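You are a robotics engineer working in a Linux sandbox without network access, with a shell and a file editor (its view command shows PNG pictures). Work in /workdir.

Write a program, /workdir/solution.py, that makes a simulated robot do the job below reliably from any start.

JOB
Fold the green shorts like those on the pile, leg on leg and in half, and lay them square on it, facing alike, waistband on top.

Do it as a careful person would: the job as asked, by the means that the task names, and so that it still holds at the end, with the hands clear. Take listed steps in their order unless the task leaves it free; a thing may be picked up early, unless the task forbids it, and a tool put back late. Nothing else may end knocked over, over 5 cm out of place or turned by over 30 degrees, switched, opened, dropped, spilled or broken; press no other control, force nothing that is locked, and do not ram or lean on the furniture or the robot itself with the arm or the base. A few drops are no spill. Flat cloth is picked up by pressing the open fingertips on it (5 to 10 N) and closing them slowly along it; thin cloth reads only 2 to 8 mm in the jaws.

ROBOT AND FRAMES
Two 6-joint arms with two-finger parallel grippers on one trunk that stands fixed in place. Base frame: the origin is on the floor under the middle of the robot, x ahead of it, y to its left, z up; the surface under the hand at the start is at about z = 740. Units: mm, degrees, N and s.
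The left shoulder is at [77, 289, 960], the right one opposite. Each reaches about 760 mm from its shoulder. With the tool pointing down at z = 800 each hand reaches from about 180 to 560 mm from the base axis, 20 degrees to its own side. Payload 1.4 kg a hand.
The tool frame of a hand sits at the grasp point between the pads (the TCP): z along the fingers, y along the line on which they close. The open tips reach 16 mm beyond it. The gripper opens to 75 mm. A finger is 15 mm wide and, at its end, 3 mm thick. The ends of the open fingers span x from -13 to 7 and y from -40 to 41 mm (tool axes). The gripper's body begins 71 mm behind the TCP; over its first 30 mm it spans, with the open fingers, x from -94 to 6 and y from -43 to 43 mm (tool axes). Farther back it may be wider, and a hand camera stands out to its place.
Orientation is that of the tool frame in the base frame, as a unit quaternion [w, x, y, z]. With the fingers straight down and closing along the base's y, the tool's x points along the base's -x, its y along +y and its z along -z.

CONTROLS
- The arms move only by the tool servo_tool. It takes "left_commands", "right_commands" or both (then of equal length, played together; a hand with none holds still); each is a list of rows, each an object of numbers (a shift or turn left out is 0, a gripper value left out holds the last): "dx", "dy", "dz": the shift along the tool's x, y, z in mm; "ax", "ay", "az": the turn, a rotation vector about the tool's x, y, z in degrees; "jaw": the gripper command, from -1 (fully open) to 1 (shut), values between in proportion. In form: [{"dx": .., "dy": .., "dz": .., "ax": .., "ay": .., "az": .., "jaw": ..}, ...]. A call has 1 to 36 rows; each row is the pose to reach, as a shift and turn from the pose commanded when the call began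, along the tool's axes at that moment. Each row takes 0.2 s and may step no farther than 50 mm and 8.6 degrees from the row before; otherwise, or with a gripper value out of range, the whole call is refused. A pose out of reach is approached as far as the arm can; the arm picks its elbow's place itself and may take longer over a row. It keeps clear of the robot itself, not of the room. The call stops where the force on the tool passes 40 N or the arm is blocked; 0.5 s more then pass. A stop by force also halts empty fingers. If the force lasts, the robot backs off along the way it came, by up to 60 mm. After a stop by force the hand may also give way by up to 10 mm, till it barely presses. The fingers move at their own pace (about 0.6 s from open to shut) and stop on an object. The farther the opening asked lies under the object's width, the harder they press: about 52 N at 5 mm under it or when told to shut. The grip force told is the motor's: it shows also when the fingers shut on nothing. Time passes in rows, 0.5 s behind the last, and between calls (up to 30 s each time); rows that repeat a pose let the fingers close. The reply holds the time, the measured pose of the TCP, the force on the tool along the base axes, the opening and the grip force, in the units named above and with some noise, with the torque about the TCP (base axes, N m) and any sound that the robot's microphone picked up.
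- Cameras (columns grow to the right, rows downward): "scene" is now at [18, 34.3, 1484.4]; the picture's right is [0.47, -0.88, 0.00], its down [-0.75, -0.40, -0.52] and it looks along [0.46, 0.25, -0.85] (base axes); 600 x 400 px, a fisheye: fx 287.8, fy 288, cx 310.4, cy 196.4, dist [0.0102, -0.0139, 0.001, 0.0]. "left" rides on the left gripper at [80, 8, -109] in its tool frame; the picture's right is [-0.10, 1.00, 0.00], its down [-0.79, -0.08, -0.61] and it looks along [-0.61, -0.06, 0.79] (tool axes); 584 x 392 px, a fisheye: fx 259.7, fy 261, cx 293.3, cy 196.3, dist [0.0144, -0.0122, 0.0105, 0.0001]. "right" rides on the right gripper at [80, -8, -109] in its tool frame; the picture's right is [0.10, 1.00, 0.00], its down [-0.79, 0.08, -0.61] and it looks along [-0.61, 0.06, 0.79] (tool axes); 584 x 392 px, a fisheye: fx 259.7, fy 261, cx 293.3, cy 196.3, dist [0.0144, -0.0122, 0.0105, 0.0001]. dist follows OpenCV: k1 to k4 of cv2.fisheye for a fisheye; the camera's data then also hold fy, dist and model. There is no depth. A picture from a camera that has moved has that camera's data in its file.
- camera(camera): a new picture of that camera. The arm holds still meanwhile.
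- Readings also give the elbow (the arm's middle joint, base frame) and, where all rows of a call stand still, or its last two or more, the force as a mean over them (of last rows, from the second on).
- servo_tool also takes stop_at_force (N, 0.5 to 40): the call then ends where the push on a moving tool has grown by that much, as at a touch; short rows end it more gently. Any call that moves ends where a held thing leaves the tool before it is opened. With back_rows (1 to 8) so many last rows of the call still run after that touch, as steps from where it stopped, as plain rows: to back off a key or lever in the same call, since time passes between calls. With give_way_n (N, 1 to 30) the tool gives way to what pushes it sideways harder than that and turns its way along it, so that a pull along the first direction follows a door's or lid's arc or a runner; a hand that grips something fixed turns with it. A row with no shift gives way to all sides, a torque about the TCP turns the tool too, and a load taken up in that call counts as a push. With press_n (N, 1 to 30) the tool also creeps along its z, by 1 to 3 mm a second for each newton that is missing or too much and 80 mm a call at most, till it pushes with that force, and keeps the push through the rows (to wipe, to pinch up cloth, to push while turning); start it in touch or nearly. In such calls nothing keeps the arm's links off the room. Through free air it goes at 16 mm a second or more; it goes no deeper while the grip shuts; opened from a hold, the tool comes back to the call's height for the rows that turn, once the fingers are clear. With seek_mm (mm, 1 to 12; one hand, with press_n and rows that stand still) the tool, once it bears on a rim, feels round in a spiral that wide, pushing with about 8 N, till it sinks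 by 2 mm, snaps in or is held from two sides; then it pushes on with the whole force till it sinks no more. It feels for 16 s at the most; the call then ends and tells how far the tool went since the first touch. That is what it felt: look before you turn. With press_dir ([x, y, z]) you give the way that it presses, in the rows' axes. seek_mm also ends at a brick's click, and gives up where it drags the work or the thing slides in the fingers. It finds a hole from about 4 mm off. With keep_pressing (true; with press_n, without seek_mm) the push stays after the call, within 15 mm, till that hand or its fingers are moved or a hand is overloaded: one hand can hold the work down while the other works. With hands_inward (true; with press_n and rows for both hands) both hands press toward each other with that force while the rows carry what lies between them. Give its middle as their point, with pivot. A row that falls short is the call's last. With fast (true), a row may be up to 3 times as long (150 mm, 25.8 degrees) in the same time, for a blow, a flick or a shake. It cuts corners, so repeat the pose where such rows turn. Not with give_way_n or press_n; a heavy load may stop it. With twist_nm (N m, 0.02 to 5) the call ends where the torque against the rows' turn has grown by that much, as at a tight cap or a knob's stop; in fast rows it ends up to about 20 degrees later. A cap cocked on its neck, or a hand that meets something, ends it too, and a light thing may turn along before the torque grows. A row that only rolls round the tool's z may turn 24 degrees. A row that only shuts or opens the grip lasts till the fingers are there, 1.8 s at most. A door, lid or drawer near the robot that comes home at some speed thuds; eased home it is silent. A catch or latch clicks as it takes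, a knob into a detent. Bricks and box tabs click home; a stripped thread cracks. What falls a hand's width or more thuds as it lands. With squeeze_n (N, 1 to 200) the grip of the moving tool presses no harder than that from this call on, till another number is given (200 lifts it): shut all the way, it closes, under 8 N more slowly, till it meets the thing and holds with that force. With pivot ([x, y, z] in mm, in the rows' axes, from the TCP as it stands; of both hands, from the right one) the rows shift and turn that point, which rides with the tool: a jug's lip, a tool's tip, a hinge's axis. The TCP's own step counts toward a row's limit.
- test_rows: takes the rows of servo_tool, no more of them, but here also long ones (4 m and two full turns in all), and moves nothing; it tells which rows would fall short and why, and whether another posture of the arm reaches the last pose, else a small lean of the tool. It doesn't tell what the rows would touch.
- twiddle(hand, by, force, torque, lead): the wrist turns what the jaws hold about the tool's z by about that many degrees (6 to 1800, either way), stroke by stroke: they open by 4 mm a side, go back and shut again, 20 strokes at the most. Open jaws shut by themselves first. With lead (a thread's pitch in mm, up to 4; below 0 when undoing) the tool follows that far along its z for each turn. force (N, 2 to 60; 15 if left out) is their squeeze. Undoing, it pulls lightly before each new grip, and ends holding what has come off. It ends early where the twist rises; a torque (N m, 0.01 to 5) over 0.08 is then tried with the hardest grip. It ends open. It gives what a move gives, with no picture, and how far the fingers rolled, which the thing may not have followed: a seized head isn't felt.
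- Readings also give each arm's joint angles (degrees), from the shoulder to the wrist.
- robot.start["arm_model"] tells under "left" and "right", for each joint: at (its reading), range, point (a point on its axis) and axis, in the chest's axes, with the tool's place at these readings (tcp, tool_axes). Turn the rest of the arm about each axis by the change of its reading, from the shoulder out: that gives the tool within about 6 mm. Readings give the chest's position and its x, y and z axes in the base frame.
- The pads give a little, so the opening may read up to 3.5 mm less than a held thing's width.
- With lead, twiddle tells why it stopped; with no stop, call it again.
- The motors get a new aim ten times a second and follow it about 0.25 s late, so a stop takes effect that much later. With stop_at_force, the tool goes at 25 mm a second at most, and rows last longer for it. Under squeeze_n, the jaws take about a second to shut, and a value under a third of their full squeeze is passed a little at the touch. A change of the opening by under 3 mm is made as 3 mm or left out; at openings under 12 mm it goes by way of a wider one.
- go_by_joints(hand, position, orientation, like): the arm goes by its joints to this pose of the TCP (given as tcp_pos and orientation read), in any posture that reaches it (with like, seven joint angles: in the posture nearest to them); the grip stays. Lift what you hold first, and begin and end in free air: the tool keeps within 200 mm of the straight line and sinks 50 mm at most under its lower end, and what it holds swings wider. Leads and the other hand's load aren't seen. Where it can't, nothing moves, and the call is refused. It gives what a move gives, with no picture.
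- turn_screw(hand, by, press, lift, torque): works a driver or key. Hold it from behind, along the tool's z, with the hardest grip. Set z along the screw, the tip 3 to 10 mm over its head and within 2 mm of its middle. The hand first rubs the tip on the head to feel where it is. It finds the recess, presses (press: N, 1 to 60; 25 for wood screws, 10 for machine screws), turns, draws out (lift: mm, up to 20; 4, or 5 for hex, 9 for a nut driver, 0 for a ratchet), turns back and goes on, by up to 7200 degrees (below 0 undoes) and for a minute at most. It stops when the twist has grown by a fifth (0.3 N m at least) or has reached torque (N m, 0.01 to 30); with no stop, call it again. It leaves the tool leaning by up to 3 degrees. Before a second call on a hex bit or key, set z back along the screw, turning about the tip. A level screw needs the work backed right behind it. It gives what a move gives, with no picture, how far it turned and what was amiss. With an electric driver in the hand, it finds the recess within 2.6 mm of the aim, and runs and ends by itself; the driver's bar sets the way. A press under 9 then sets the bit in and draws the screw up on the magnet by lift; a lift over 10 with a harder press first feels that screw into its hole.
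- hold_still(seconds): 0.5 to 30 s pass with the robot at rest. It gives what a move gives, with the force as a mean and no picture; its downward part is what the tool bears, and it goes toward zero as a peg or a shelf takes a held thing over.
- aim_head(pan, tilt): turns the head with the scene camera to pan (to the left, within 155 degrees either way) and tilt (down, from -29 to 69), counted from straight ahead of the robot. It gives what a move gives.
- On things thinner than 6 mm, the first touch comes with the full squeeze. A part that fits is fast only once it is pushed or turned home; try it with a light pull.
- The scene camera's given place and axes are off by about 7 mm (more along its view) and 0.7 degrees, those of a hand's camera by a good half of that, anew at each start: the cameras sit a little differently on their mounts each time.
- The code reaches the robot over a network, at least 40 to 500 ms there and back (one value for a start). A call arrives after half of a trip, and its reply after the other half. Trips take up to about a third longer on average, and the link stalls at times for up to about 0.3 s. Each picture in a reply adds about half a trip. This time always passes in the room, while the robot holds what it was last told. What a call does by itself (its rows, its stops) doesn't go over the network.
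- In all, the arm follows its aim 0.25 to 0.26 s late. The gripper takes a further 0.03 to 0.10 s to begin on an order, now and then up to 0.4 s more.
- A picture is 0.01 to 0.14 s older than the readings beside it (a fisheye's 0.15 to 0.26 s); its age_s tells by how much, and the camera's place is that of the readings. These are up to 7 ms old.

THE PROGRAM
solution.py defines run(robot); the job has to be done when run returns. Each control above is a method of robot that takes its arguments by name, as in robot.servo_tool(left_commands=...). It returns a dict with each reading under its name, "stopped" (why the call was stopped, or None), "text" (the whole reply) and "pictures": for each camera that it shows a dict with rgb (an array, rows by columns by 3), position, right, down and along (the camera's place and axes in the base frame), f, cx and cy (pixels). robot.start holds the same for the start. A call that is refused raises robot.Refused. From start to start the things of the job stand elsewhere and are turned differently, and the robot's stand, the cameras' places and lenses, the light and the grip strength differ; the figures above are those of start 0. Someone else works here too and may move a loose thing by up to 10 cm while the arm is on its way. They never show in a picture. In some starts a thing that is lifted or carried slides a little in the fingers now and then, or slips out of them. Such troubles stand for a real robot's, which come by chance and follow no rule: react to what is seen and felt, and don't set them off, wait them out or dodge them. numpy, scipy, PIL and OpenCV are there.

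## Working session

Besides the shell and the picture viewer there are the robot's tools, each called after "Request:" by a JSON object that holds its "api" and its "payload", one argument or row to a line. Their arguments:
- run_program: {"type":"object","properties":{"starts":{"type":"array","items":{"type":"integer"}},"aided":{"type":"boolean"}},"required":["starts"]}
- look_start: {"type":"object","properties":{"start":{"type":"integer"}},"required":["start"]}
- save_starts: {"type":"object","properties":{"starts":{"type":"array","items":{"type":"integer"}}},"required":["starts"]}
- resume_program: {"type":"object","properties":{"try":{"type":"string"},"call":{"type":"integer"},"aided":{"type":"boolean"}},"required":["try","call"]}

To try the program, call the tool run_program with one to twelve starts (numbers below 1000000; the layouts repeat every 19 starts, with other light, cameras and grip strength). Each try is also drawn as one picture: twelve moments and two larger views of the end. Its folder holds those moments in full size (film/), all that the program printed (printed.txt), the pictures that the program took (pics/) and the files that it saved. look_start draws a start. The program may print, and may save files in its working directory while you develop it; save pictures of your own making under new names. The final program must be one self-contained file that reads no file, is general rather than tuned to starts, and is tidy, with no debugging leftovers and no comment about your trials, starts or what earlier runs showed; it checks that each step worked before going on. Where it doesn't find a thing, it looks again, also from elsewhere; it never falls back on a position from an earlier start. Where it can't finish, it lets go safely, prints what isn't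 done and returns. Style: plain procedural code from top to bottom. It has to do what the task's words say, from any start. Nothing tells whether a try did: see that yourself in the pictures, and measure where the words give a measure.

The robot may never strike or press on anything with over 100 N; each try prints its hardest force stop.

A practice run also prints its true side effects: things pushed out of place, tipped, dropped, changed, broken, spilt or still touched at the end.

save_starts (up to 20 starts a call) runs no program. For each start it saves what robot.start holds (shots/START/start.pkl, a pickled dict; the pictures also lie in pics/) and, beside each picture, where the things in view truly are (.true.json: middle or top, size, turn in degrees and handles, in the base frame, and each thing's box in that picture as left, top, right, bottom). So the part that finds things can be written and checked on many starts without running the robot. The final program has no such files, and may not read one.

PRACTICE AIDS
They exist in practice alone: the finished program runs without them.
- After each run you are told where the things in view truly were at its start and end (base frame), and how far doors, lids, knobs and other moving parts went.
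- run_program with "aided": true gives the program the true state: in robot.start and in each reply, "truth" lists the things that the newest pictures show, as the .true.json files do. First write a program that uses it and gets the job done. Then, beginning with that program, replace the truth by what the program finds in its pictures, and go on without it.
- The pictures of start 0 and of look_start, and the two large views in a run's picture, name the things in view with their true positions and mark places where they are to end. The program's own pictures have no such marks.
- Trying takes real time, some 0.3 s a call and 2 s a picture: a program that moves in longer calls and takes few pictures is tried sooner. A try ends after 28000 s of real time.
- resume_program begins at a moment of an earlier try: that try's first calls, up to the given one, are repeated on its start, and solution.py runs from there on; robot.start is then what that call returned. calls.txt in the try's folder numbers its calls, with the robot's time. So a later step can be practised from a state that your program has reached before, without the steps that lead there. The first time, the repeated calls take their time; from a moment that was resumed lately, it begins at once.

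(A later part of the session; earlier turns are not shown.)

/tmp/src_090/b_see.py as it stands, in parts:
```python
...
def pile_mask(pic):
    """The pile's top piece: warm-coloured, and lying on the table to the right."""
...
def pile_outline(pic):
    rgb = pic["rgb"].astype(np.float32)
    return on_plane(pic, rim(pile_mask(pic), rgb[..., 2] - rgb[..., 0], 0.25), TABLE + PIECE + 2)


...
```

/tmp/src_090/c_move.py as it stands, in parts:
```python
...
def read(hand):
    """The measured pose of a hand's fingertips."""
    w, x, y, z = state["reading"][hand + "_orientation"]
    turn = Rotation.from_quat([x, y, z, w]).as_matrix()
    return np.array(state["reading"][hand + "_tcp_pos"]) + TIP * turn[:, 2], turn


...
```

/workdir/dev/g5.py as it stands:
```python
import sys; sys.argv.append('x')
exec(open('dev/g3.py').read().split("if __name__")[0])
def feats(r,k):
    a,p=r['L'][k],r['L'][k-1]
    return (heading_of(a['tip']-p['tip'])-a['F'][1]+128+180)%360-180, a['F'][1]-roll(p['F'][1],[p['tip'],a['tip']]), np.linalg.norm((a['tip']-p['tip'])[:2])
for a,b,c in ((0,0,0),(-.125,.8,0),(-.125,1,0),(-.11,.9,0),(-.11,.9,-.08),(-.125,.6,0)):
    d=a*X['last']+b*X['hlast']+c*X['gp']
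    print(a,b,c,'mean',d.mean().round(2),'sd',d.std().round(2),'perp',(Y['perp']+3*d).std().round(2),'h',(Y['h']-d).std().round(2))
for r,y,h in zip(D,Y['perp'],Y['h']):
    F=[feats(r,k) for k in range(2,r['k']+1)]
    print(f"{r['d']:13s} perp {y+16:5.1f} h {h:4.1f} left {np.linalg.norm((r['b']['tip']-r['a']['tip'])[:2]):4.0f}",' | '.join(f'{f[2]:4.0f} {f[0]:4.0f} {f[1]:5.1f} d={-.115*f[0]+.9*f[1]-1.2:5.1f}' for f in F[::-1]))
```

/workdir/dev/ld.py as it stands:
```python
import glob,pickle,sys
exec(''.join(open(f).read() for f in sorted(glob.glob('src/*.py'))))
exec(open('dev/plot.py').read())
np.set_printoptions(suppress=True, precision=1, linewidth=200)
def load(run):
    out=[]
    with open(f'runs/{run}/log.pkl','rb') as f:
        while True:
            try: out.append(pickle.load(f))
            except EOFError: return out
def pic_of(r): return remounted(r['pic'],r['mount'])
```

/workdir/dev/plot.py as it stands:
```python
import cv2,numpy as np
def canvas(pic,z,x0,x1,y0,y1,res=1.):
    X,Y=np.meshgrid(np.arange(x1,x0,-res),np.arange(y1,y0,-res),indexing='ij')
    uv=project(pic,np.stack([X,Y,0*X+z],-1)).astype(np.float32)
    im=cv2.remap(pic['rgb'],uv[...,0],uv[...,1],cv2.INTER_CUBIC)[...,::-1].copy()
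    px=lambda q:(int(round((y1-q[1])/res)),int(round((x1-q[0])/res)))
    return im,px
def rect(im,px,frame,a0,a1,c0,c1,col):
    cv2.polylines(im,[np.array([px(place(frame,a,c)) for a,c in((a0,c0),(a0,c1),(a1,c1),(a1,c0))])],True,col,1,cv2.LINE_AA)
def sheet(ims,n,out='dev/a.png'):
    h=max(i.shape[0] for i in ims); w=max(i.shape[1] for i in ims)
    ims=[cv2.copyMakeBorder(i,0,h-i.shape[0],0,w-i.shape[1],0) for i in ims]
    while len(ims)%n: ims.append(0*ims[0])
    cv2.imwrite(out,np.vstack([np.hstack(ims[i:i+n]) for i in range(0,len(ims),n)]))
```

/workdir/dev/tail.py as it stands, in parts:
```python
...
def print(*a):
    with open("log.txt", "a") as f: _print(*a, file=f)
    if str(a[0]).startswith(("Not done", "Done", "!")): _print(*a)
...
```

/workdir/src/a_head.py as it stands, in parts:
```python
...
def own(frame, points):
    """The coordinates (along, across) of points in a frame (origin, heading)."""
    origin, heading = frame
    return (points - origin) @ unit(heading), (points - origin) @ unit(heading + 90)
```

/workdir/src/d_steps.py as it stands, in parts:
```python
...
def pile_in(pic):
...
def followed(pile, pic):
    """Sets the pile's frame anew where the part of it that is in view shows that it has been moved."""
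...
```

Request:
{"api": "run_program", "payload": {
  "starts": [157,159,161,162,163,164,165,166,167,168,170,180],
  "aided": true
}}

```text
start 157: the program ran to its end; ended at 264 s after 130 calls; force stops 0; side effects: none; picture: runs/093_start157/film.png
truly, at the start (base frame, mm): green shorts middle [432.0, 42.0, 743.0], its own corners (two of the hem, then the upper outer ends) [[168.0, 337.0, 746.0], [223.0, -295.0, 746.0], [690.0, -135.0, 747.0], [655.0, 257.0, 751.0]], the middle of its top edge [673.0, 63.0, 742.0], 100% lying open; folded beige shorts middle [426.0, -542.0, 764.0], turned -103.0 degrees; folded blue shorts middle [425.0, -532.0, 748.0], turned -106.0 degrees
truly, at the end (base frame, mm): green shorts middle [408.0, -516.0, 781.0], its own corners (two of the hem, then the upper outer ends) [[432.0, -696.0, 797.0], [425.0, -694.0, 773.0], [540.0, -603.0, 802.0], [558.0, -587.0, 777.0]], the middle of its top edge [582.0, -420.0, 782.0], 31% lying open; folded beige shorts middle [426.0, -542.0, 764.0], turned -103.0 degrees; folded blue shorts middle [425.0, -532.0, 748.0], turned -106.0 degrees
truly, parts that move: radio tuning knob turns from 0 (shut) to 270 (open) degrees: 0 at the start, 0 to 0 on the way, 0 at the end; radio volume knob turns from 0 (shut) to 270 (open) degrees: 0 at the start, 0 to 0 on the way, 0 at the end
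Done: the shorts lie folded on the pile.

start 159: the program ran to its end; ended at 264 s after 135 calls; force stops 0; side effects: none; picture: runs/093_start159/film.png
truly, at the start (base frame, mm): green shorts middle [546.0, 83.0, 743.0], its own corners (two of the hem, then the upper outer ends) [[278.0, 375.0, 746.0], [340.0, -256.0, 746.0], [806.0, -91.0, 747.0], [767.0, 300.0, 751.0]], the middle of its top edge [787.0, 107.0, 742.0], 100% lying open
truly, at the end (base frame, mm): green shorts middle [397.0, -505.0, 780.0], its own corners (two of the hem, then the upper outer ends) [[494.0, -651.0, 789.0], [483.0, -666.0, 768.0], [560.0, -533.0, 796.0], [560.0, -501.0, 775.0]], the middle of its top edge [521.0, -349.0, 784.0], 33% lying open; folded beige shorts middle [420.0, -514.0, 764.0], turned -77.0 degrees; folded blue shorts middle [414.0, -509.0, 748.0], turned -80.0 degrees
truly, parts that move: radio volume knob turns from 0 (shut) to 270 (open) degrees: 0 at the start, 0 to 0 on the way, 0 at the end; radio tuning knob turns from 0 (shut) to 270 (open) degrees: 0 at the start, 0 to 0 on the way, 0 at the end
Done: the shorts lie folded on the pile.

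start 161: the program ran to its end; ended at 285 s after 143 calls; force stops 0; side effects: none; picture: runs/093_start161/film.png
truly, at the start (base frame, mm): green shorts middle [459.0, -46.0, 743.0], its own corners (two of the hem, then the upper outer ends) [[257.0, 295.0, 746.0], [188.0, -335.0, 746.0], [678.0, -269.0, 747.0], [720.0, 122.0, 751.0]], the middle of its top edge [700.0, -72.0, 742.0], 100% lying open
truly, at the end (base frame, mm): green shorts middle [401.0, -728.0, 781.0], its own corners (two of the hem, then the upper outer ends) [[546.0, -847.0, 767.0], [523.0, -847.0, 769.0], [563.0, -705.0, 797.0], [561.0, -700.0, 770.0]], the middle of its top edge [476.0, -538.0, 778.0], 32% lying open; folded beige shorts middle [405.0, -728.0, 764.0], turned -64.0 degrees; folded blue shorts middle [387.0, -715.0, 748.0], turned -67.0 degrees
truly, parts that move: radio volume knob turns from 0 (shut) to 270 (open) degrees: 0 at the start, 0 to 0 on the way, 0 at the end; radio tuning knob turns from 0 (shut) to 270 (open) degrees: 0 at the start, 0 to 0 on the way, 0 at the end
Done: the shorts lie folded on the pile.

start 162: the program ran to its end; ended at 278 s after 148 calls; force stops 0; side effects: none; picture: runs/093_start162/film.png
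truly, at the start (base frame, mm): green shorts middle [490.0, -35.0, 743.0], its own corners (two of the hem, then the upper outer ends) [[199.0, 234.0, 746.0], [313.0, -390.0, 746.0], [763.0, -187.0, 747.0], [692.0, 199.0, 751.0]], the middle of its top edge [728.0, 8.0, 742.0], 100% lying open
truly, at the end (base frame, mm): green shorts middle [402.0, -663.0, 781.0], its own corners (two of the hem, then the upper outer ends) [[553.0, -772.0, 777.0], [520.0, -799.0, 773.0], [564.0, -628.0, 792.0], [561.0, -654.0, 779.0]], the middle of its top edge [481.0, -484.0, 774.0], 33% lying open; folded beige shorts middle [424.0, -669.0, 764.0], turned -65.0 degrees; folded blue shorts middle [406.0, -656.0, 748.0], turned -68.0 degrees
truly, parts that move: radio volume knob turns from 0 (shut) to 270 (open) degrees: 0 at the start, 0 to 0 on the way, 0 at the end; radio tuning knob turns from 0 (shut) to 270 (open) degrees: 0 at the start, 0 to 0 on the way, 0 at the end
Done: the shorts lie folded on the pile.

start 163: the program ran to its end; ended at 292 s after 146 calls; force stops 0; side effects: none; picture: runs/093_start163/film.png
truly, at the start (base frame, mm): green shorts middle [472.0, 43.0, 743.0], its own corners (two of the hem, then the upper outer ends) [[278.0, 389.0, 746.0], [195.0, -240.0, 746.0], [686.0, -185.0, 747.0], [736.0, 205.0, 751.0]], the middle of its top edge [712.0, 12.0, 742.0], 100% lying open
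truly, at the end (base frame, mm): green shorts middle [418.0, -627.0, 780.0], its own corners (two of the hem, then the upper outer ends) [[503.0, -783.0, 783.0], [492.0, -790.0, 773.0], [573.0, -673.0, 807.0], [580.0, -655.0, 777.0]], the middle of its top edge [564.0, -490.0, 783.0], 32% lying open; folded beige shorts middle [433.0, -637.0, 764.0], turned -86.0 degrees; folded blue shorts middle [426.0, -636.0, 748.0], turned -89.0 degrees
truly, parts that move: radio volume knob turns from 0 (shut) to 270 (open) degrees: 0 at the start, 0 to 0 on the way, 0 at the end; radio tuning knob turns from 0 (shut) to 270 (open) degrees: 0 at the start, 0 to 0 on the way, 0 at the end
Done: the shorts lie folded on the pile.

start 164: the program ran to its end; ended at 270 s after 128 calls; force stops 0; side effects: none; picture: runs/093_start164/film.png
truly, at the start (base frame, mm): green shorts middle [512.0, 118.0, 743.0], its own corners (two of the hem, then the upper outer ends) [[214.0, 379.0, 746.0], [344.0, -241.0, 746.0], [789.0, -27.0, 747.0], [708.0, 357.0, 751.0]], the middle of its top edge [749.0, 167.0, 742.0], 100% lying open
truly, at the end (base frame, mm): green shorts middle [472.0, -491.0, 781.0], its own corners (two of the hem, then the upper outer ends) [[543.0, -671.0, 783.0], [518.0, -675.0, 768.0], [623.0, -520.0, 805.0], [626.0, -518.0, 778.0]], the middle of its top edge [604.0, -334.0, 779.0], 31% lying open
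truly, parts that move: radio volume knob turns from 0 (shut) to 270 (open) degrees: 0 at the start, 0 to 0 on the way, 0 at the end; radio tuning knob turns from 0 (shut) to 270 (open) degrees: 0 at the start, 0 to 0 on the way, 0 at the end
Not done: the shorts are not square on the pile: their edges lie [131. -77.  90. -64.] mm beyond it (far, near, left, right)

start 165: the program ran to its end; ended at 261 s after 127 calls; force stops 0; side effects: none; picture: runs/093_start165/film.png
truly, at the start (base frame, mm): green shorts middle [456.0, 137.0, 743.0], its own corners (two of the hem, then the upper outer ends) [[204.0, 443.0, 746.0], [233.0, -190.0, 746.0], [706.0, -50.0, 747.0], [688.0, 342.0, 751.0]], the middle of its top edge [698.0, 148.0, 742.0], 100% lying open; folded beige shorts middle [364.0, -491.0, 764.0], turned -112.0 degrees; folded blue shorts middle [370.0, -477.0, 748.0], turned -115.0 degrees
truly, at the end (base frame, mm): green shorts middle [361.0, -468.0, 781.0], its own corners (two of the hem, then the upper outer ends) [[372.0, -650.0, 786.0], [344.0, -658.0, 772.0], [480.0, -575.0, 794.0], [484.0, -556.0, 774.0]], the middle of its top edge [542.0, -390.0, 781.0], 32% lying open; folded beige shorts middle [364.0, -491.0, 764.0], turned -112.0 degrees; folded blue shorts middle [370.0, -477.0, 748.0], turned -115.0 degrees
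truly, parts that move: radio volume knob turns from 0 (shut) to 270 (open) degrees: 0 at the start, 0 to 0 on the way, 0 at the end; radio tuning knob turns from 0 (shut) to 270 (open) degrees: 0 at the start, 0 to 0 on the way, 0 at the end
Done: the shorts lie folded on the pile.

start 166: the program ran to its end; ended at 273 s after 131 calls; force stops 0; side effects: none; picture: runs/093_start166/film.png
truly, at the start (base frame, mm): green shorts middle [476.0, 132.0, 743.0], its own corners (two of the hem, then the upper outer ends) [[182.0, 398.0, 746.0], [303.0, -225.0, 746.0], [751.0, -17.0, 747.0], [676.0, 368.0, 751.0]], the middle of its top edge [714.0, 178.0, 742.0], 100% lying open
truly, at the end (base frame, mm): green shorts middle [432.0, -521.0, 780.0], its own corners (two of the hem, then the upper outer ends) [[520.0, -683.0, 781.0], [494.0, -686.0, 769.0], [588.0, -564.0, 803.0], [589.0, -558.0, 772.0]], the middle of its top edge [579.0, -379.0, 778.0], 32% lying open; folded beige shorts middle [440.0, -528.0, 764.0], turned -86.0 degrees
truly, parts that move: radio volume knob turns from 0 (shut) to 270 (open) degrees: 0 at the start, 0 to 0 on the way, 0 at the end; radio tuning knob turns from 0 (shut) to 270 (open) degrees: 0 at the start, 0 to 0 on the way, 0 at the end
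Done: the shorts lie folded on the pile.

start 167: the program ran to its end; ended at 323 s after 138 calls; force stops 0; side effects: none; picture: runs/093_start167/film.png
truly, at the start (base frame, mm): green shorts middle [462.0, 3.0, 743.0], its own corners (two of the hem, then the upper outer ends) [[239.0, 331.0, 746.0], [210.0, -302.0, 746.0], [694.0, -206.0, 747.0], [712.0, 186.0, 751.0]], the middle of its top edge [704.0, -8.0, 742.0], 100% lying open
truly, at the end (base frame, mm): green shorts middle [347.0, -617.0, 781.0], its own corners (two of the hem, then the upper outer ends) [[492.0, -738.0, 769.0], [470.0, -733.0, 773.0], [502.0, -608.0, 808.0], [504.0, -606.0, 775.0]], the middle of its top edge [434.0, -438.0, 779.0], 31% lying open; folded beige shorts middle [367.0, -628.0, 764.0], turned -68.0 degrees; folded blue shorts middle [352.0, -617.0, 748.0], turned -71.0 degrees
truly, parts that move: radio volume knob turns from 0 (shut) to 270 (open) degrees: 0 at the start, 0 to 0 on the way, 0 at the end; radio tuning knob turns from 0 (shut) to 270 (open) degrees: 0 at the start, 0 to 0 on the way, 0 at the end
Done: the shorts lie folded on the pile.

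start 168: the program ran to its end; ended at 297 s after 140 calls; force stops 0; side effects: none; picture: runs/093_start168/film.png
truly, at the start (base frame, mm): green shorts middle [473.0, -1.0, 743.0], its own corners (two of the hem, then the upper outer ends) [[229.0, 311.0, 746.0], [242.0, -323.0, 746.0], [719.0, -194.0, 747.0], [710.0, 199.0, 751.0]], the middle of its top edge [715.0, 4.0, 742.0], 100% lying open
truly, at the end (base frame, mm): green shorts middle [396.0, -606.0, 781.0], its own corners (two of the hem, then the upper outer ends) [[532.0, -722.0, 794.0], [526.0, -724.0, 773.0], [550.0, -594.0, 804.0], [550.0, -589.0, 776.0]], the middle of its top edge [471.0, -425.0, 776.0], 29% lying open; folded beige shorts middle [425.0, -628.0, 764.0], turned -68.0 degrees; folded blue shorts middle [411.0, -617.0, 748.0], turned -71.0 degrees
truly, parts that move: radio volume knob turns from 0 (shut) to 270 (open) degrees: 0 at the start, 0 to 0 on the way, 0 at the end; radio tuning knob turns from 0 (shut) to 270 (open) degrees: 0 at the start, 0 to 0 on the way, 0 at the end
Not done: the shorts are not square on the pile: their edges lie [-12.   3.  32. -21.] mm beyond it (far, near, left, right)

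start 170: the program ran to its end; ended at 261 s after 135 calls; force stops 0; side effects: none; picture: runs/093_start170/film.png
truly, at the start (base frame, mm): green shorts middle [469.0, 27.0, 743.0], its own corners (two of the hem, then the upper outer ends) [[280.0, 375.0, 746.0], [188.0, -252.0, 746.0], [679.0, -204.0, 747.0], [736.0, 185.0, 751.0]], the middle of its top edge [708.0, -8.0, 742.0], 100% lying open
truly, at the end (base frame, mm): green shorts middle [317.0, -525.0, 781.0], its own corners (two of the hem, then the upper outer ends) [[411.0, -683.0, 784.0], [388.0, -691.0, 774.0], [476.0, -561.0, 799.0], [476.0, -551.0, 778.0]], the middle of its top edge [444.0, -371.0, 780.0], 31% lying open; folded beige shorts middle [337.0, -546.0, 764.0], turned -85.0 degrees; folded blue shorts middle [330.0, -545.0, 748.0], turned -88.0 degrees
truly, parts that move: radio volume knob turns from 0 (shut) to 270 (open) degrees: 0 at the start, 0 to 0 on the way, 0 at the end
Done: the shorts lie folded on the pile.

start 180: the program ran to its end; ended at 284 s after 143 calls; force stops 0; side effects: none; picture: runs/093_start180/film.png
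truly, at the start (base frame, mm): green shorts middle [459.0, -46.0, 743.0], its own corners (two of the hem, then the upper outer ends) [[257.0, 295.0, 746.0], [188.0, -335.0, 746.0], [678.0, -269.0, 747.0], [720.0, 122.0, 751.0]], the middle of its top edge [700.0, -72.0, 742.0], 100% lying open
truly, at the end (base frame, mm): green shorts middle [396.0, -725.0, 781.0], its own corners (two of the hem, then the upper outer ends) [[553.0, -825.0, 750.0], [527.0, -842.0, 769.0], [551.0, -702.0, 802.0], [547.0, -696.0, 775.0]], the middle of its top edge [460.0, -538.0, 779.0], 32% lying open; folded beige shorts middle [405.0, -728.0, 764.0], turned -64.0 degrees; folded blue shorts middle [387.0, -715.0, 748.0], turned -67.0 degrees
truly, parts that move: radio volume knob turns from 0 (shut) to 270 (open) degrees: 0 at the start, 0 to 0 on the way, 0 at the end; radio tuning knob turns from 0 (shut) to 270 (open) degrees: 0 at the start, 0 to 0 on the way, 0 at the end
Done: the shorts lie folded on the pile.
```

```bash
cd /workdir; python3 dev/fin.py 093 6; sed -n '/===== flatten_bundle/,$p' runs/093_start164/log.txt | cut -c1-250 | head -50
```

```text
093_start157 mid (-23,21) hems (40,-149) (33,-148) waist (125,-34) (139,-14) (125,154) fold (-139,-124) (40,-149) L 282 W 311 seen a -154..138 c -153..173 top 804.0
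093_start159 mid (-20,14) hems (41,-150) (27,-162) waist (132,-50) (139,-19) (136,138) fold (-129,147) (-143,-144) L 283 W 310 seen a -152..137 c -151..164 top 797.0
093_start161 mid (-4,2) hems (75,-169) (54,-159) waist (152,-49) (152,-43) (147,140) fold (-125,128) (-115,-151) L 277 W 308 seen a -130..152 c -157..154 top 800.0
093_start162 mid (-17,15) hems (73,-148) (32,-158) waist (144,-22) (131,-44) (130,144) fold (-135,140) (-140,-138) L 285 W 312 seen a -140..145 c -145..170 top 799.0
093_start163 mid (-14,11) hems (60,-151) (48,-157) waist (137,-46) (145,-28) (141,138) fold (-138,139) (-137,-134) L 283 W 303 seen a -144..150 c -148..162 top 807.0
093_start164 mid (-27,20) hems (25,-166) (-1,-168) waist (120,-25) (123,-23) (121,162) fold (-129,152) (-162,-115) L 285 W 330 seen a -165..134 c -164..175 top 805.0
093_start165 mid (-11,20) hems (67,-144) (44,-162) waist (139,-34) (136,-15) (127,160) fold (-127,-136) (67,-144) L 266 W 323 seen a -141..146 c -153..167 top 802.0
093_start166 mid (-7,8) hems (69,-160) (43,-161) waist (145,-46) (147,-40) (149,139) fold (-126,140) (-128,-140) L 277 W 301 seen a -140..155 c -153..154 top 803.0
093_start167 mid (-14,18) hems (75,-149) (56,-136) waist (133,-32) (135,-31) (133,151) fold (-130,144) (-130,-125) L 266 W 300 seen a -141..140 c -141..167 top 808.0
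093_start168 mid (-19,31) hems (64,-127) (58,-127) waist (129,-15) (131,-11) (119,171) fold (-142,148) (-140,-103) L 272 W 298 seen a -143..134 c -137..186 top 804.0
093_start170 mid (-18,23) hems (62,-143) (38,-149) waist (137,-27) (138,-17) (122,165) fold (-140,139) (-135,-127) L 278 W 314 seen a -144..144 c -142..176 top 807.0
093_start180 mid (-7,7) hems (90,-152) (60,-156) waist (143,-41) (142,-33) (133,147) fold (-121,130) (-105,-151) L 264 W 303 seen a -136..143 c -160..165 top 807.0
===== flatten_bundle after call 115
 116 look#25 scene
        TRUTH green shorts {'centre': [475, -493, 782], 'top_z': 814, 'own_corners': [[544, -672, 783], [518, -676, 767], [631, -521, 802], [629, -518, 777]], 'neck': [606, -335, 779]}
      bundle_in {'frame': [[598.5, -326.2, 0.0], 9.8]}
 117 servo t=235.8 [5s] R [ 575 -352  853] [ 9 15  0] F=[ 3 -1  0] M=0.03 w=16.2 g=0  
 118 servo t=243.9 [66s] R [ 427 -371  776] [10  1  0] F=[ 0  1 11] M=0.07 w=16.3 g=1  
 119 servo t=247.2 [32s] R [ 369 -380  815] [10 -1  0] F=[ 1  0 -1] M=-0.02 w=16.2 g=0  
 120 servo t=250.3 [4s] R [ 374 -435  843] [-79   0   0] F=[ 2 -1 -1] M=0.01 w=16.2 g=0  
 121 servo t=258.4 [81s] R [ 375 -604  779] [-80   0   0] F=[1 2 5] M=-0.08 w=16.3 g=0  
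 122 servo t=259.5 [21s] R [ 370 -598  808] [-80  -1  -1] F=[-1  0 -1] M=-0.03 w=16.2 g=0  
 123 servo t=261.9 [5s] R [  90 -591  992] [-75  -1   0] F=[ 1  2 -2] M=0.04 w=75.0 g=0  
===== check_result after call 123
 124 look#26 scene
        TRUTH green shorts {'centre': [472, -491, 781], 'top_z': 805, 'own_corners': [[543, -671, 783], [518, -675, 768], [623, -520, 805], [626, -518, 778]], 'neck': [604, -334, 779]}
 125 servo t=265.9 [4s] R [ 370 -398  851] [-67  35   1] F=[2 1 0] M=0.03 w=75.0 g=0  
 126 look#27 right
 127 servo t=269.4 [4s] R [  89 -590  999] [-75   0  -1] F=[ 0  3 -2] M=0.01 w=75.0 g=0  
Not done: the shorts are not square on the pile: their edges lie [131. -77.  90. -64.] mm beyond it (far, near, left, right)
 128 servo t=270.3 [1s] L [  90  591 1000] [75  1  0] F=[0 0 0] M=-0.03 w=74.6 g=0 | R [  89 -590  999] [-75   0  -1] F=[ 1  2 -1] M=0.04 w=75.0 g=0  
```

View /workdir/dev/a.png

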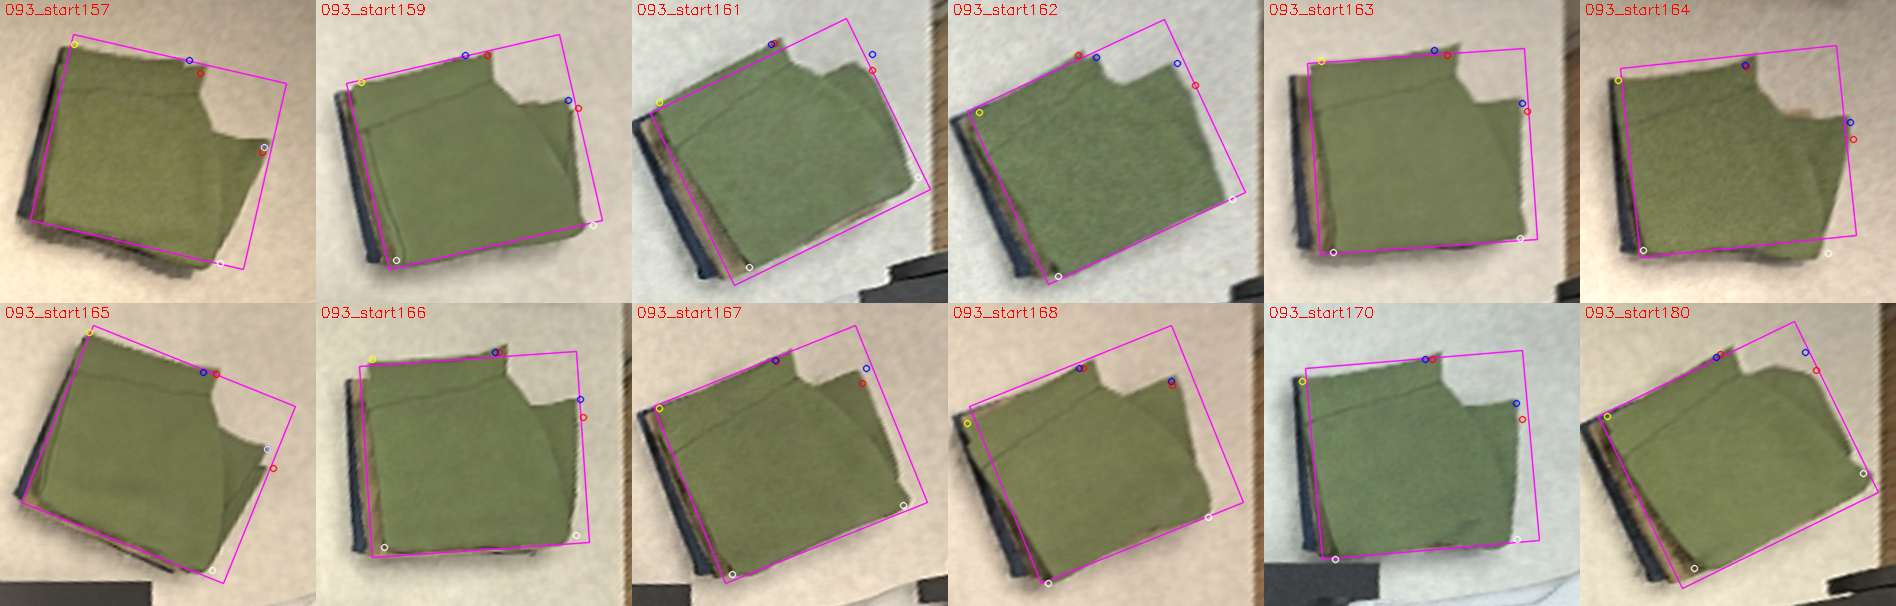

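```bash
cd /workdir; cat > dev/g7.py <<'E'
exec(open('dev/ld.py').read())
import copy
for d in sorted(sum([glob.glob(f'runs/{p}*') for p in sys.argv[1].split(',')],[])):
    A=load(d[5:]); pile=pile_in(pic_of([r for r in A if r['cam']=='scene' and r['stage']=='flatten_crease'][-1]))
    out=[]
    for r in A:
        if r['cam']=='scene' and r['stage'] in ('lay_on_pile','flatten_bundle','check_result'):
            pic=pic_of(r); P=pile_outline(pic); a,c=own(pile['frame'],P)
            outside=((abs(a) > pile["length"] / 2 + 12) | (abs(c) > pile["width"] / 2 + 15)).sum()//3
            p2=followed(copy.deepcopy(pile),pic); mv=np.linalg.norm(p2['frame'][0]-pile['frame'][0])
            out.append(f"{pile_mask(pic).sum()}/{outside}"+(f" MOVED{mv:.0f}" if mv>0 else ''))
    print(d[5:],' '.join(out))
E
python3 dev/g7.py 089,090,093; python3 dev/g1.py 086,088,089,090,093; python3 dev/g5.py | tail -12;  python3 dev/g2.py | tail -12
```

```text
089_start126 1819/0 2614/0 2500/0 3015/0 3269/0 2461/0 458/0 406/0 303/0 64/0
089_start128 1949/0 2571/0 2769/0 3625/0 3950/0 2942/0 803/10 664/9 406/0 236/0
089_start129 874/0 2803/0 2942/0 2505/0 2239/0 167/0 0/0 0/0 0/0
089_start130 523/0 2029/0 2211/0 2760/0 2277/0 1639/0 224/0 194/0 250/0 91/0
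089_start131 2340/0 3208/0 3474/0 4153/0 4298/0 3364/0 1150/0 1112/0 939/0 767/8
089_start132 2649/0 3018/0 3307/0 4344/0 3213/0 2003/0 630/0 503/0 382/0 0/0
090_start133 1181/0 1179/0 2023/0 2296/0 3406/0 3163/0 2394/0 877/0 1014/0 946/0 770/0
090_start134 964/0 955/0 2089/0 2190/0 2727/0 2831/0 2043/0 373/0 89/0 95/0 0/0
090_start135 378/0 377/0 2515/0 1907/0 2239/0 2527/0 2704/0 2263/0 783/0 750/0 898/0 664/0
090_start136 740/0 739/0 1813/0 1951/0 2690/0 2814/0 2103/0 583/0 748/7 793/1 396/0
090_start137 2817/0 2812/0 2918/0 3089/0 4102/0 4021/0 2881/0 255/0 147/0 154/0 120/0
090_start139 1486/0 1480/0 2151/0 2488/0 2990/0 3191/0 3392/0 2814/0 484/0 218/0 97/0 0/0
090_start141 1398/0 1396/0 2191/0 2307/0 2978/0 3569/0 2433/0 605/0 301/0 222/0 61/0
090_start142 129/0 123/0 1126/0 1409/0 1201/0 1238/0 1072/0 813/0 881/0 938/0 855/0
090_start143 176/0 184/0 1903/0 2212/0 2287/0 2043/0 1511/0 611/0 805/0 710/0 515/0
090_start147 2167/0 2164/0 3059/0 2870/0 3832/0 4253/0 3524/0 1043/18 1164/13 849/0 567/0
090_start149 628/0 628/0 2072/0 2397/0 2703/0 2168/0 1608/0 274/0 0/0 0/0
090_start150 2444/0 2444/0 3937/0 3657/0 4233/0 4138/0 3152/0 1195/13 1164/0 933/0 646/0
093_start157 1443/0 2272/0 2735/0 2993/0 3344/0 3404/0 2471/0 607/0 450/0 325/0 90/0
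093_start159 1886/0 3074/0 3133/0 4093/0 3301/0 2034/0 415/0 279/0 227/0 120/0
093_start161 0/0 1390/0 1380/0 1562/0 1286/0 1079/0 332/0 561/0 485/0 431/0
093_start162 85/0 1768/0 1914/0 1916/0 1901/0 1417/0 77/0 0/0 217/0 154/0
093_start163 381/0 2220/0 1820/0 2196/0 2641/0 2505/0 2100/0 437/0 516/0 373/0 346/0
093_start164 1882/0 2771/0 2259/0 3130/0 3358/0 2822/0 287/11 154/0 0/0 90/10 MOVED138
093_start165 3114/0 3334/0 3788/0 4422/0 4772/0 4234/0 892/0 743/0 560/0 238/0
093_start166 2062/0 2785/0 2819/0 3729/0 3778/0 2350/0 1208/24 1195/11 738/0 753/21
093_start167 1055/0 2815/0 2963/0 2520/0 2119/0 102/0 175/0 111/0 0/0
093_start168 425/0 1969/0 2284/0 2733/0 2060/0 1640/0 328/0 215/0 221/0 0/0
093_start170 2465/0 3041/0 3124/0 4372/0 3333/0 2001/0 565/0 494/0 357/0 69/0
093_start180 0/0 1583/0 1466/0 1493/0 1367/0 1203/0 288/0 383/0 372/0 274/0
093_start157  perp  -5.0 h  0.9 left  124   65  -49  -3.2 d=  1.5 |   67  -49  -3.6 d=  1.1 |   88  -35  -7.1 d= -3.5 |  106  -19  -4.9 d= -3.4 |  132    3  -9.4 d=-10.0
093_start159  perp   0.8 h -0.0 left  146   70  -26  -0.1 d=  1.7 |   98  -44  -3.8 d=  0.5 |   93  -48  -3.7 d=  1.0 |  115   16  -6.9 d= -9.2
093_start161  perp  14.8 h -3.5 left  147   61   -3  -1.0 d= -1.8 |   93   -6  -0.0 d= -0.5 |   92  -13  -2.1 d= -1.6 |  148    8  -4.9 d= -6.6
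093_start162  perp   2.0 h  1.8 left  132   63   -2  -1.1 d= -2.0 |   64  -19  -0.7 d=  0.3 |   92  -22  -0.3 d=  1.1 |  135    1  -2.4 d= -3.5
093_start163  perp   3.0 h -3.0 left  130   69    6  -0.2 d= -2.0 |   63  -29   0.0 d=  2.1 |   93  -45  -2.7 d=  1.5 |  132  -17  -6.2 d= -4.8 |  137    6  -9.0 d=-10.0
093_start164  perp  -4.4 h  0.9 left  163   67  -52  -1.7 d=  3.2 |   96  -29  -7.3 d= -4.5 |   99  -27  -5.1 d= -2.7 |  106   28  -1.4 d= -5.7
093_start165  perp   3.3 h  2.6 left  166   67  -47  -4.2 d=  0.4 |   95  -45  -5.1 d= -0.6 |  132  -24 -10.6 d= -7.9 |  123    1  -9.7 d=-10.1
093_start166  perp   5.8 h -0.3 left  144   73  -37  -2.2 d=  1.0 |  100  -43  -6.9 d= -2.5 |  118  -27  -8.8 d= -5.9 |  120   23  -9.9 d=-12.7
093_start167  perp  -0.8 h -1.1 left  178   67  -15   0.6 d=  1.1 |   94  -22  -0.1 d=  1.2 |  123    1  -2.7 d= -3.7
093_start168  perp  -1.0 h  4.2 left  122   66    4  -1.0 d= -2.5 |   64  -21  -0.6 d=  0.7 |   89  -31  -4.5 d= -1.8 |  131    9  -8.6 d=-10.0
093_start170  perp  -2.0 h  4.7 left  142   67  -21  -0.7 d=  0.5 |   93  -38  -3.9 d= -0.3 |   95  -41  -7.3 d= -3.0 |  108    1  -7.9 d= -8.4
093_start180  perp  14.2 h -0.1 left  153   62   -8  -0.8 d= -1.0 |   93  -13  -0.0 d=  0.3 |   95  -16  -0.7 d= -0.0 |  143    5  -2.0 d= -3.7
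093_start157  pile  -13 r  386 grip [-86. -93.] [ -87. -100.] change [-8. -8.] track [0. 1.] h0  -2.0 seen+ 3.4 h err   0.9 seen mid [-140. -132.] end [-10.  30.]
093_start159  pile   13 r  425 grip [ -90. -104.] [-90. -97.] change [-10.  -9.] track [ 3. -1.] h0  -8.0 seen+ 2.2 h err  -0.0 seen mid [-145. -139.] end [-7. 23.]
093_start161  pile   26 r  644 grip [ -88. -100.] [-105. -113.] change [-10.  -1.] track [ 8. -1.] h0  -3.7 seen+ 1.1 h err  -3.5 seen mid [-149. -139.] end [ 0. 10.]
093_start162  pile   25 r  578 grip [-100. -101.] [-94. -94.] change [-9. -5.] track [5. 3.] h0   3.7 seen+-2.2 h err   1.8 seen mid [-148. -135.] end [-8. 25.]
093_start163  pile    4 r  523 grip [ -84. -106.] [ -88. -112.] change [-11. -11.] track [-1.  3.] h0   3.3 seen+ 2.7 h err  -3.0 seen mid [-146. -135.] end [-2. 25.]
093_start164  pile    6 r  438 grip [-91. -91.] [-94. -83.] change [-6. -6.] track [2. 2.] h0  16.3 seen+ 2.2 h err   0.9 seen mid [-146. -139.] end [-18.  23.]
093_start165  pile  -22 r  296 grip [ -92. -103.] [ -90. -104.] change [-14.  -9.] track [-0.  1.] h0   5.9 seen+ 1.0 h err   2.6 seen mid [-138. -136.] end [-2. 28.]
093_start166  pile    4 r  429 grip [ -87. -107.] [-91. -94.] change [-7. -7.] track [1. 2.] h0 -10.6 seen+ 0.8 h err  -0.3 seen mid [-139. -137.] end [ 1. 19.]
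093_start167  pile   22 r  517 grip [ -89. -104.] [ -96. -102.] change [ -8. -14.] track [ 1. -1.] h0   2.5 seen+ 1.3 h err  -1.1 seen mid [-145. -137.] end [-8. 22.]
093_start168  pile   22 r  511 grip [-84. -88.] [-74. -78.] change [-11. -10.] track [ 4. 13.] h0  -4.6 seen+ 0.3 h err   4.2 seen mid [-134. -132.] end [-6. 46.]
093_start170  pile    5 r  369 grip [-94. -90.] [-83. -70.] change [ -6. -13.] track [3. 3.] h0 -11.1 seen+-1.9 h err   4.7 seen mid [-135. -133.] end [-5. 34.]
093_start180  pile   26 r  646 grip [-98. -99.] [-113. -116.] change [-10.   6.] track [ 5. -1.] h0  -1.1 seen+ 1.0 h err  -0.1 seen mid [-140. -136.] end [-2.  9.]
```

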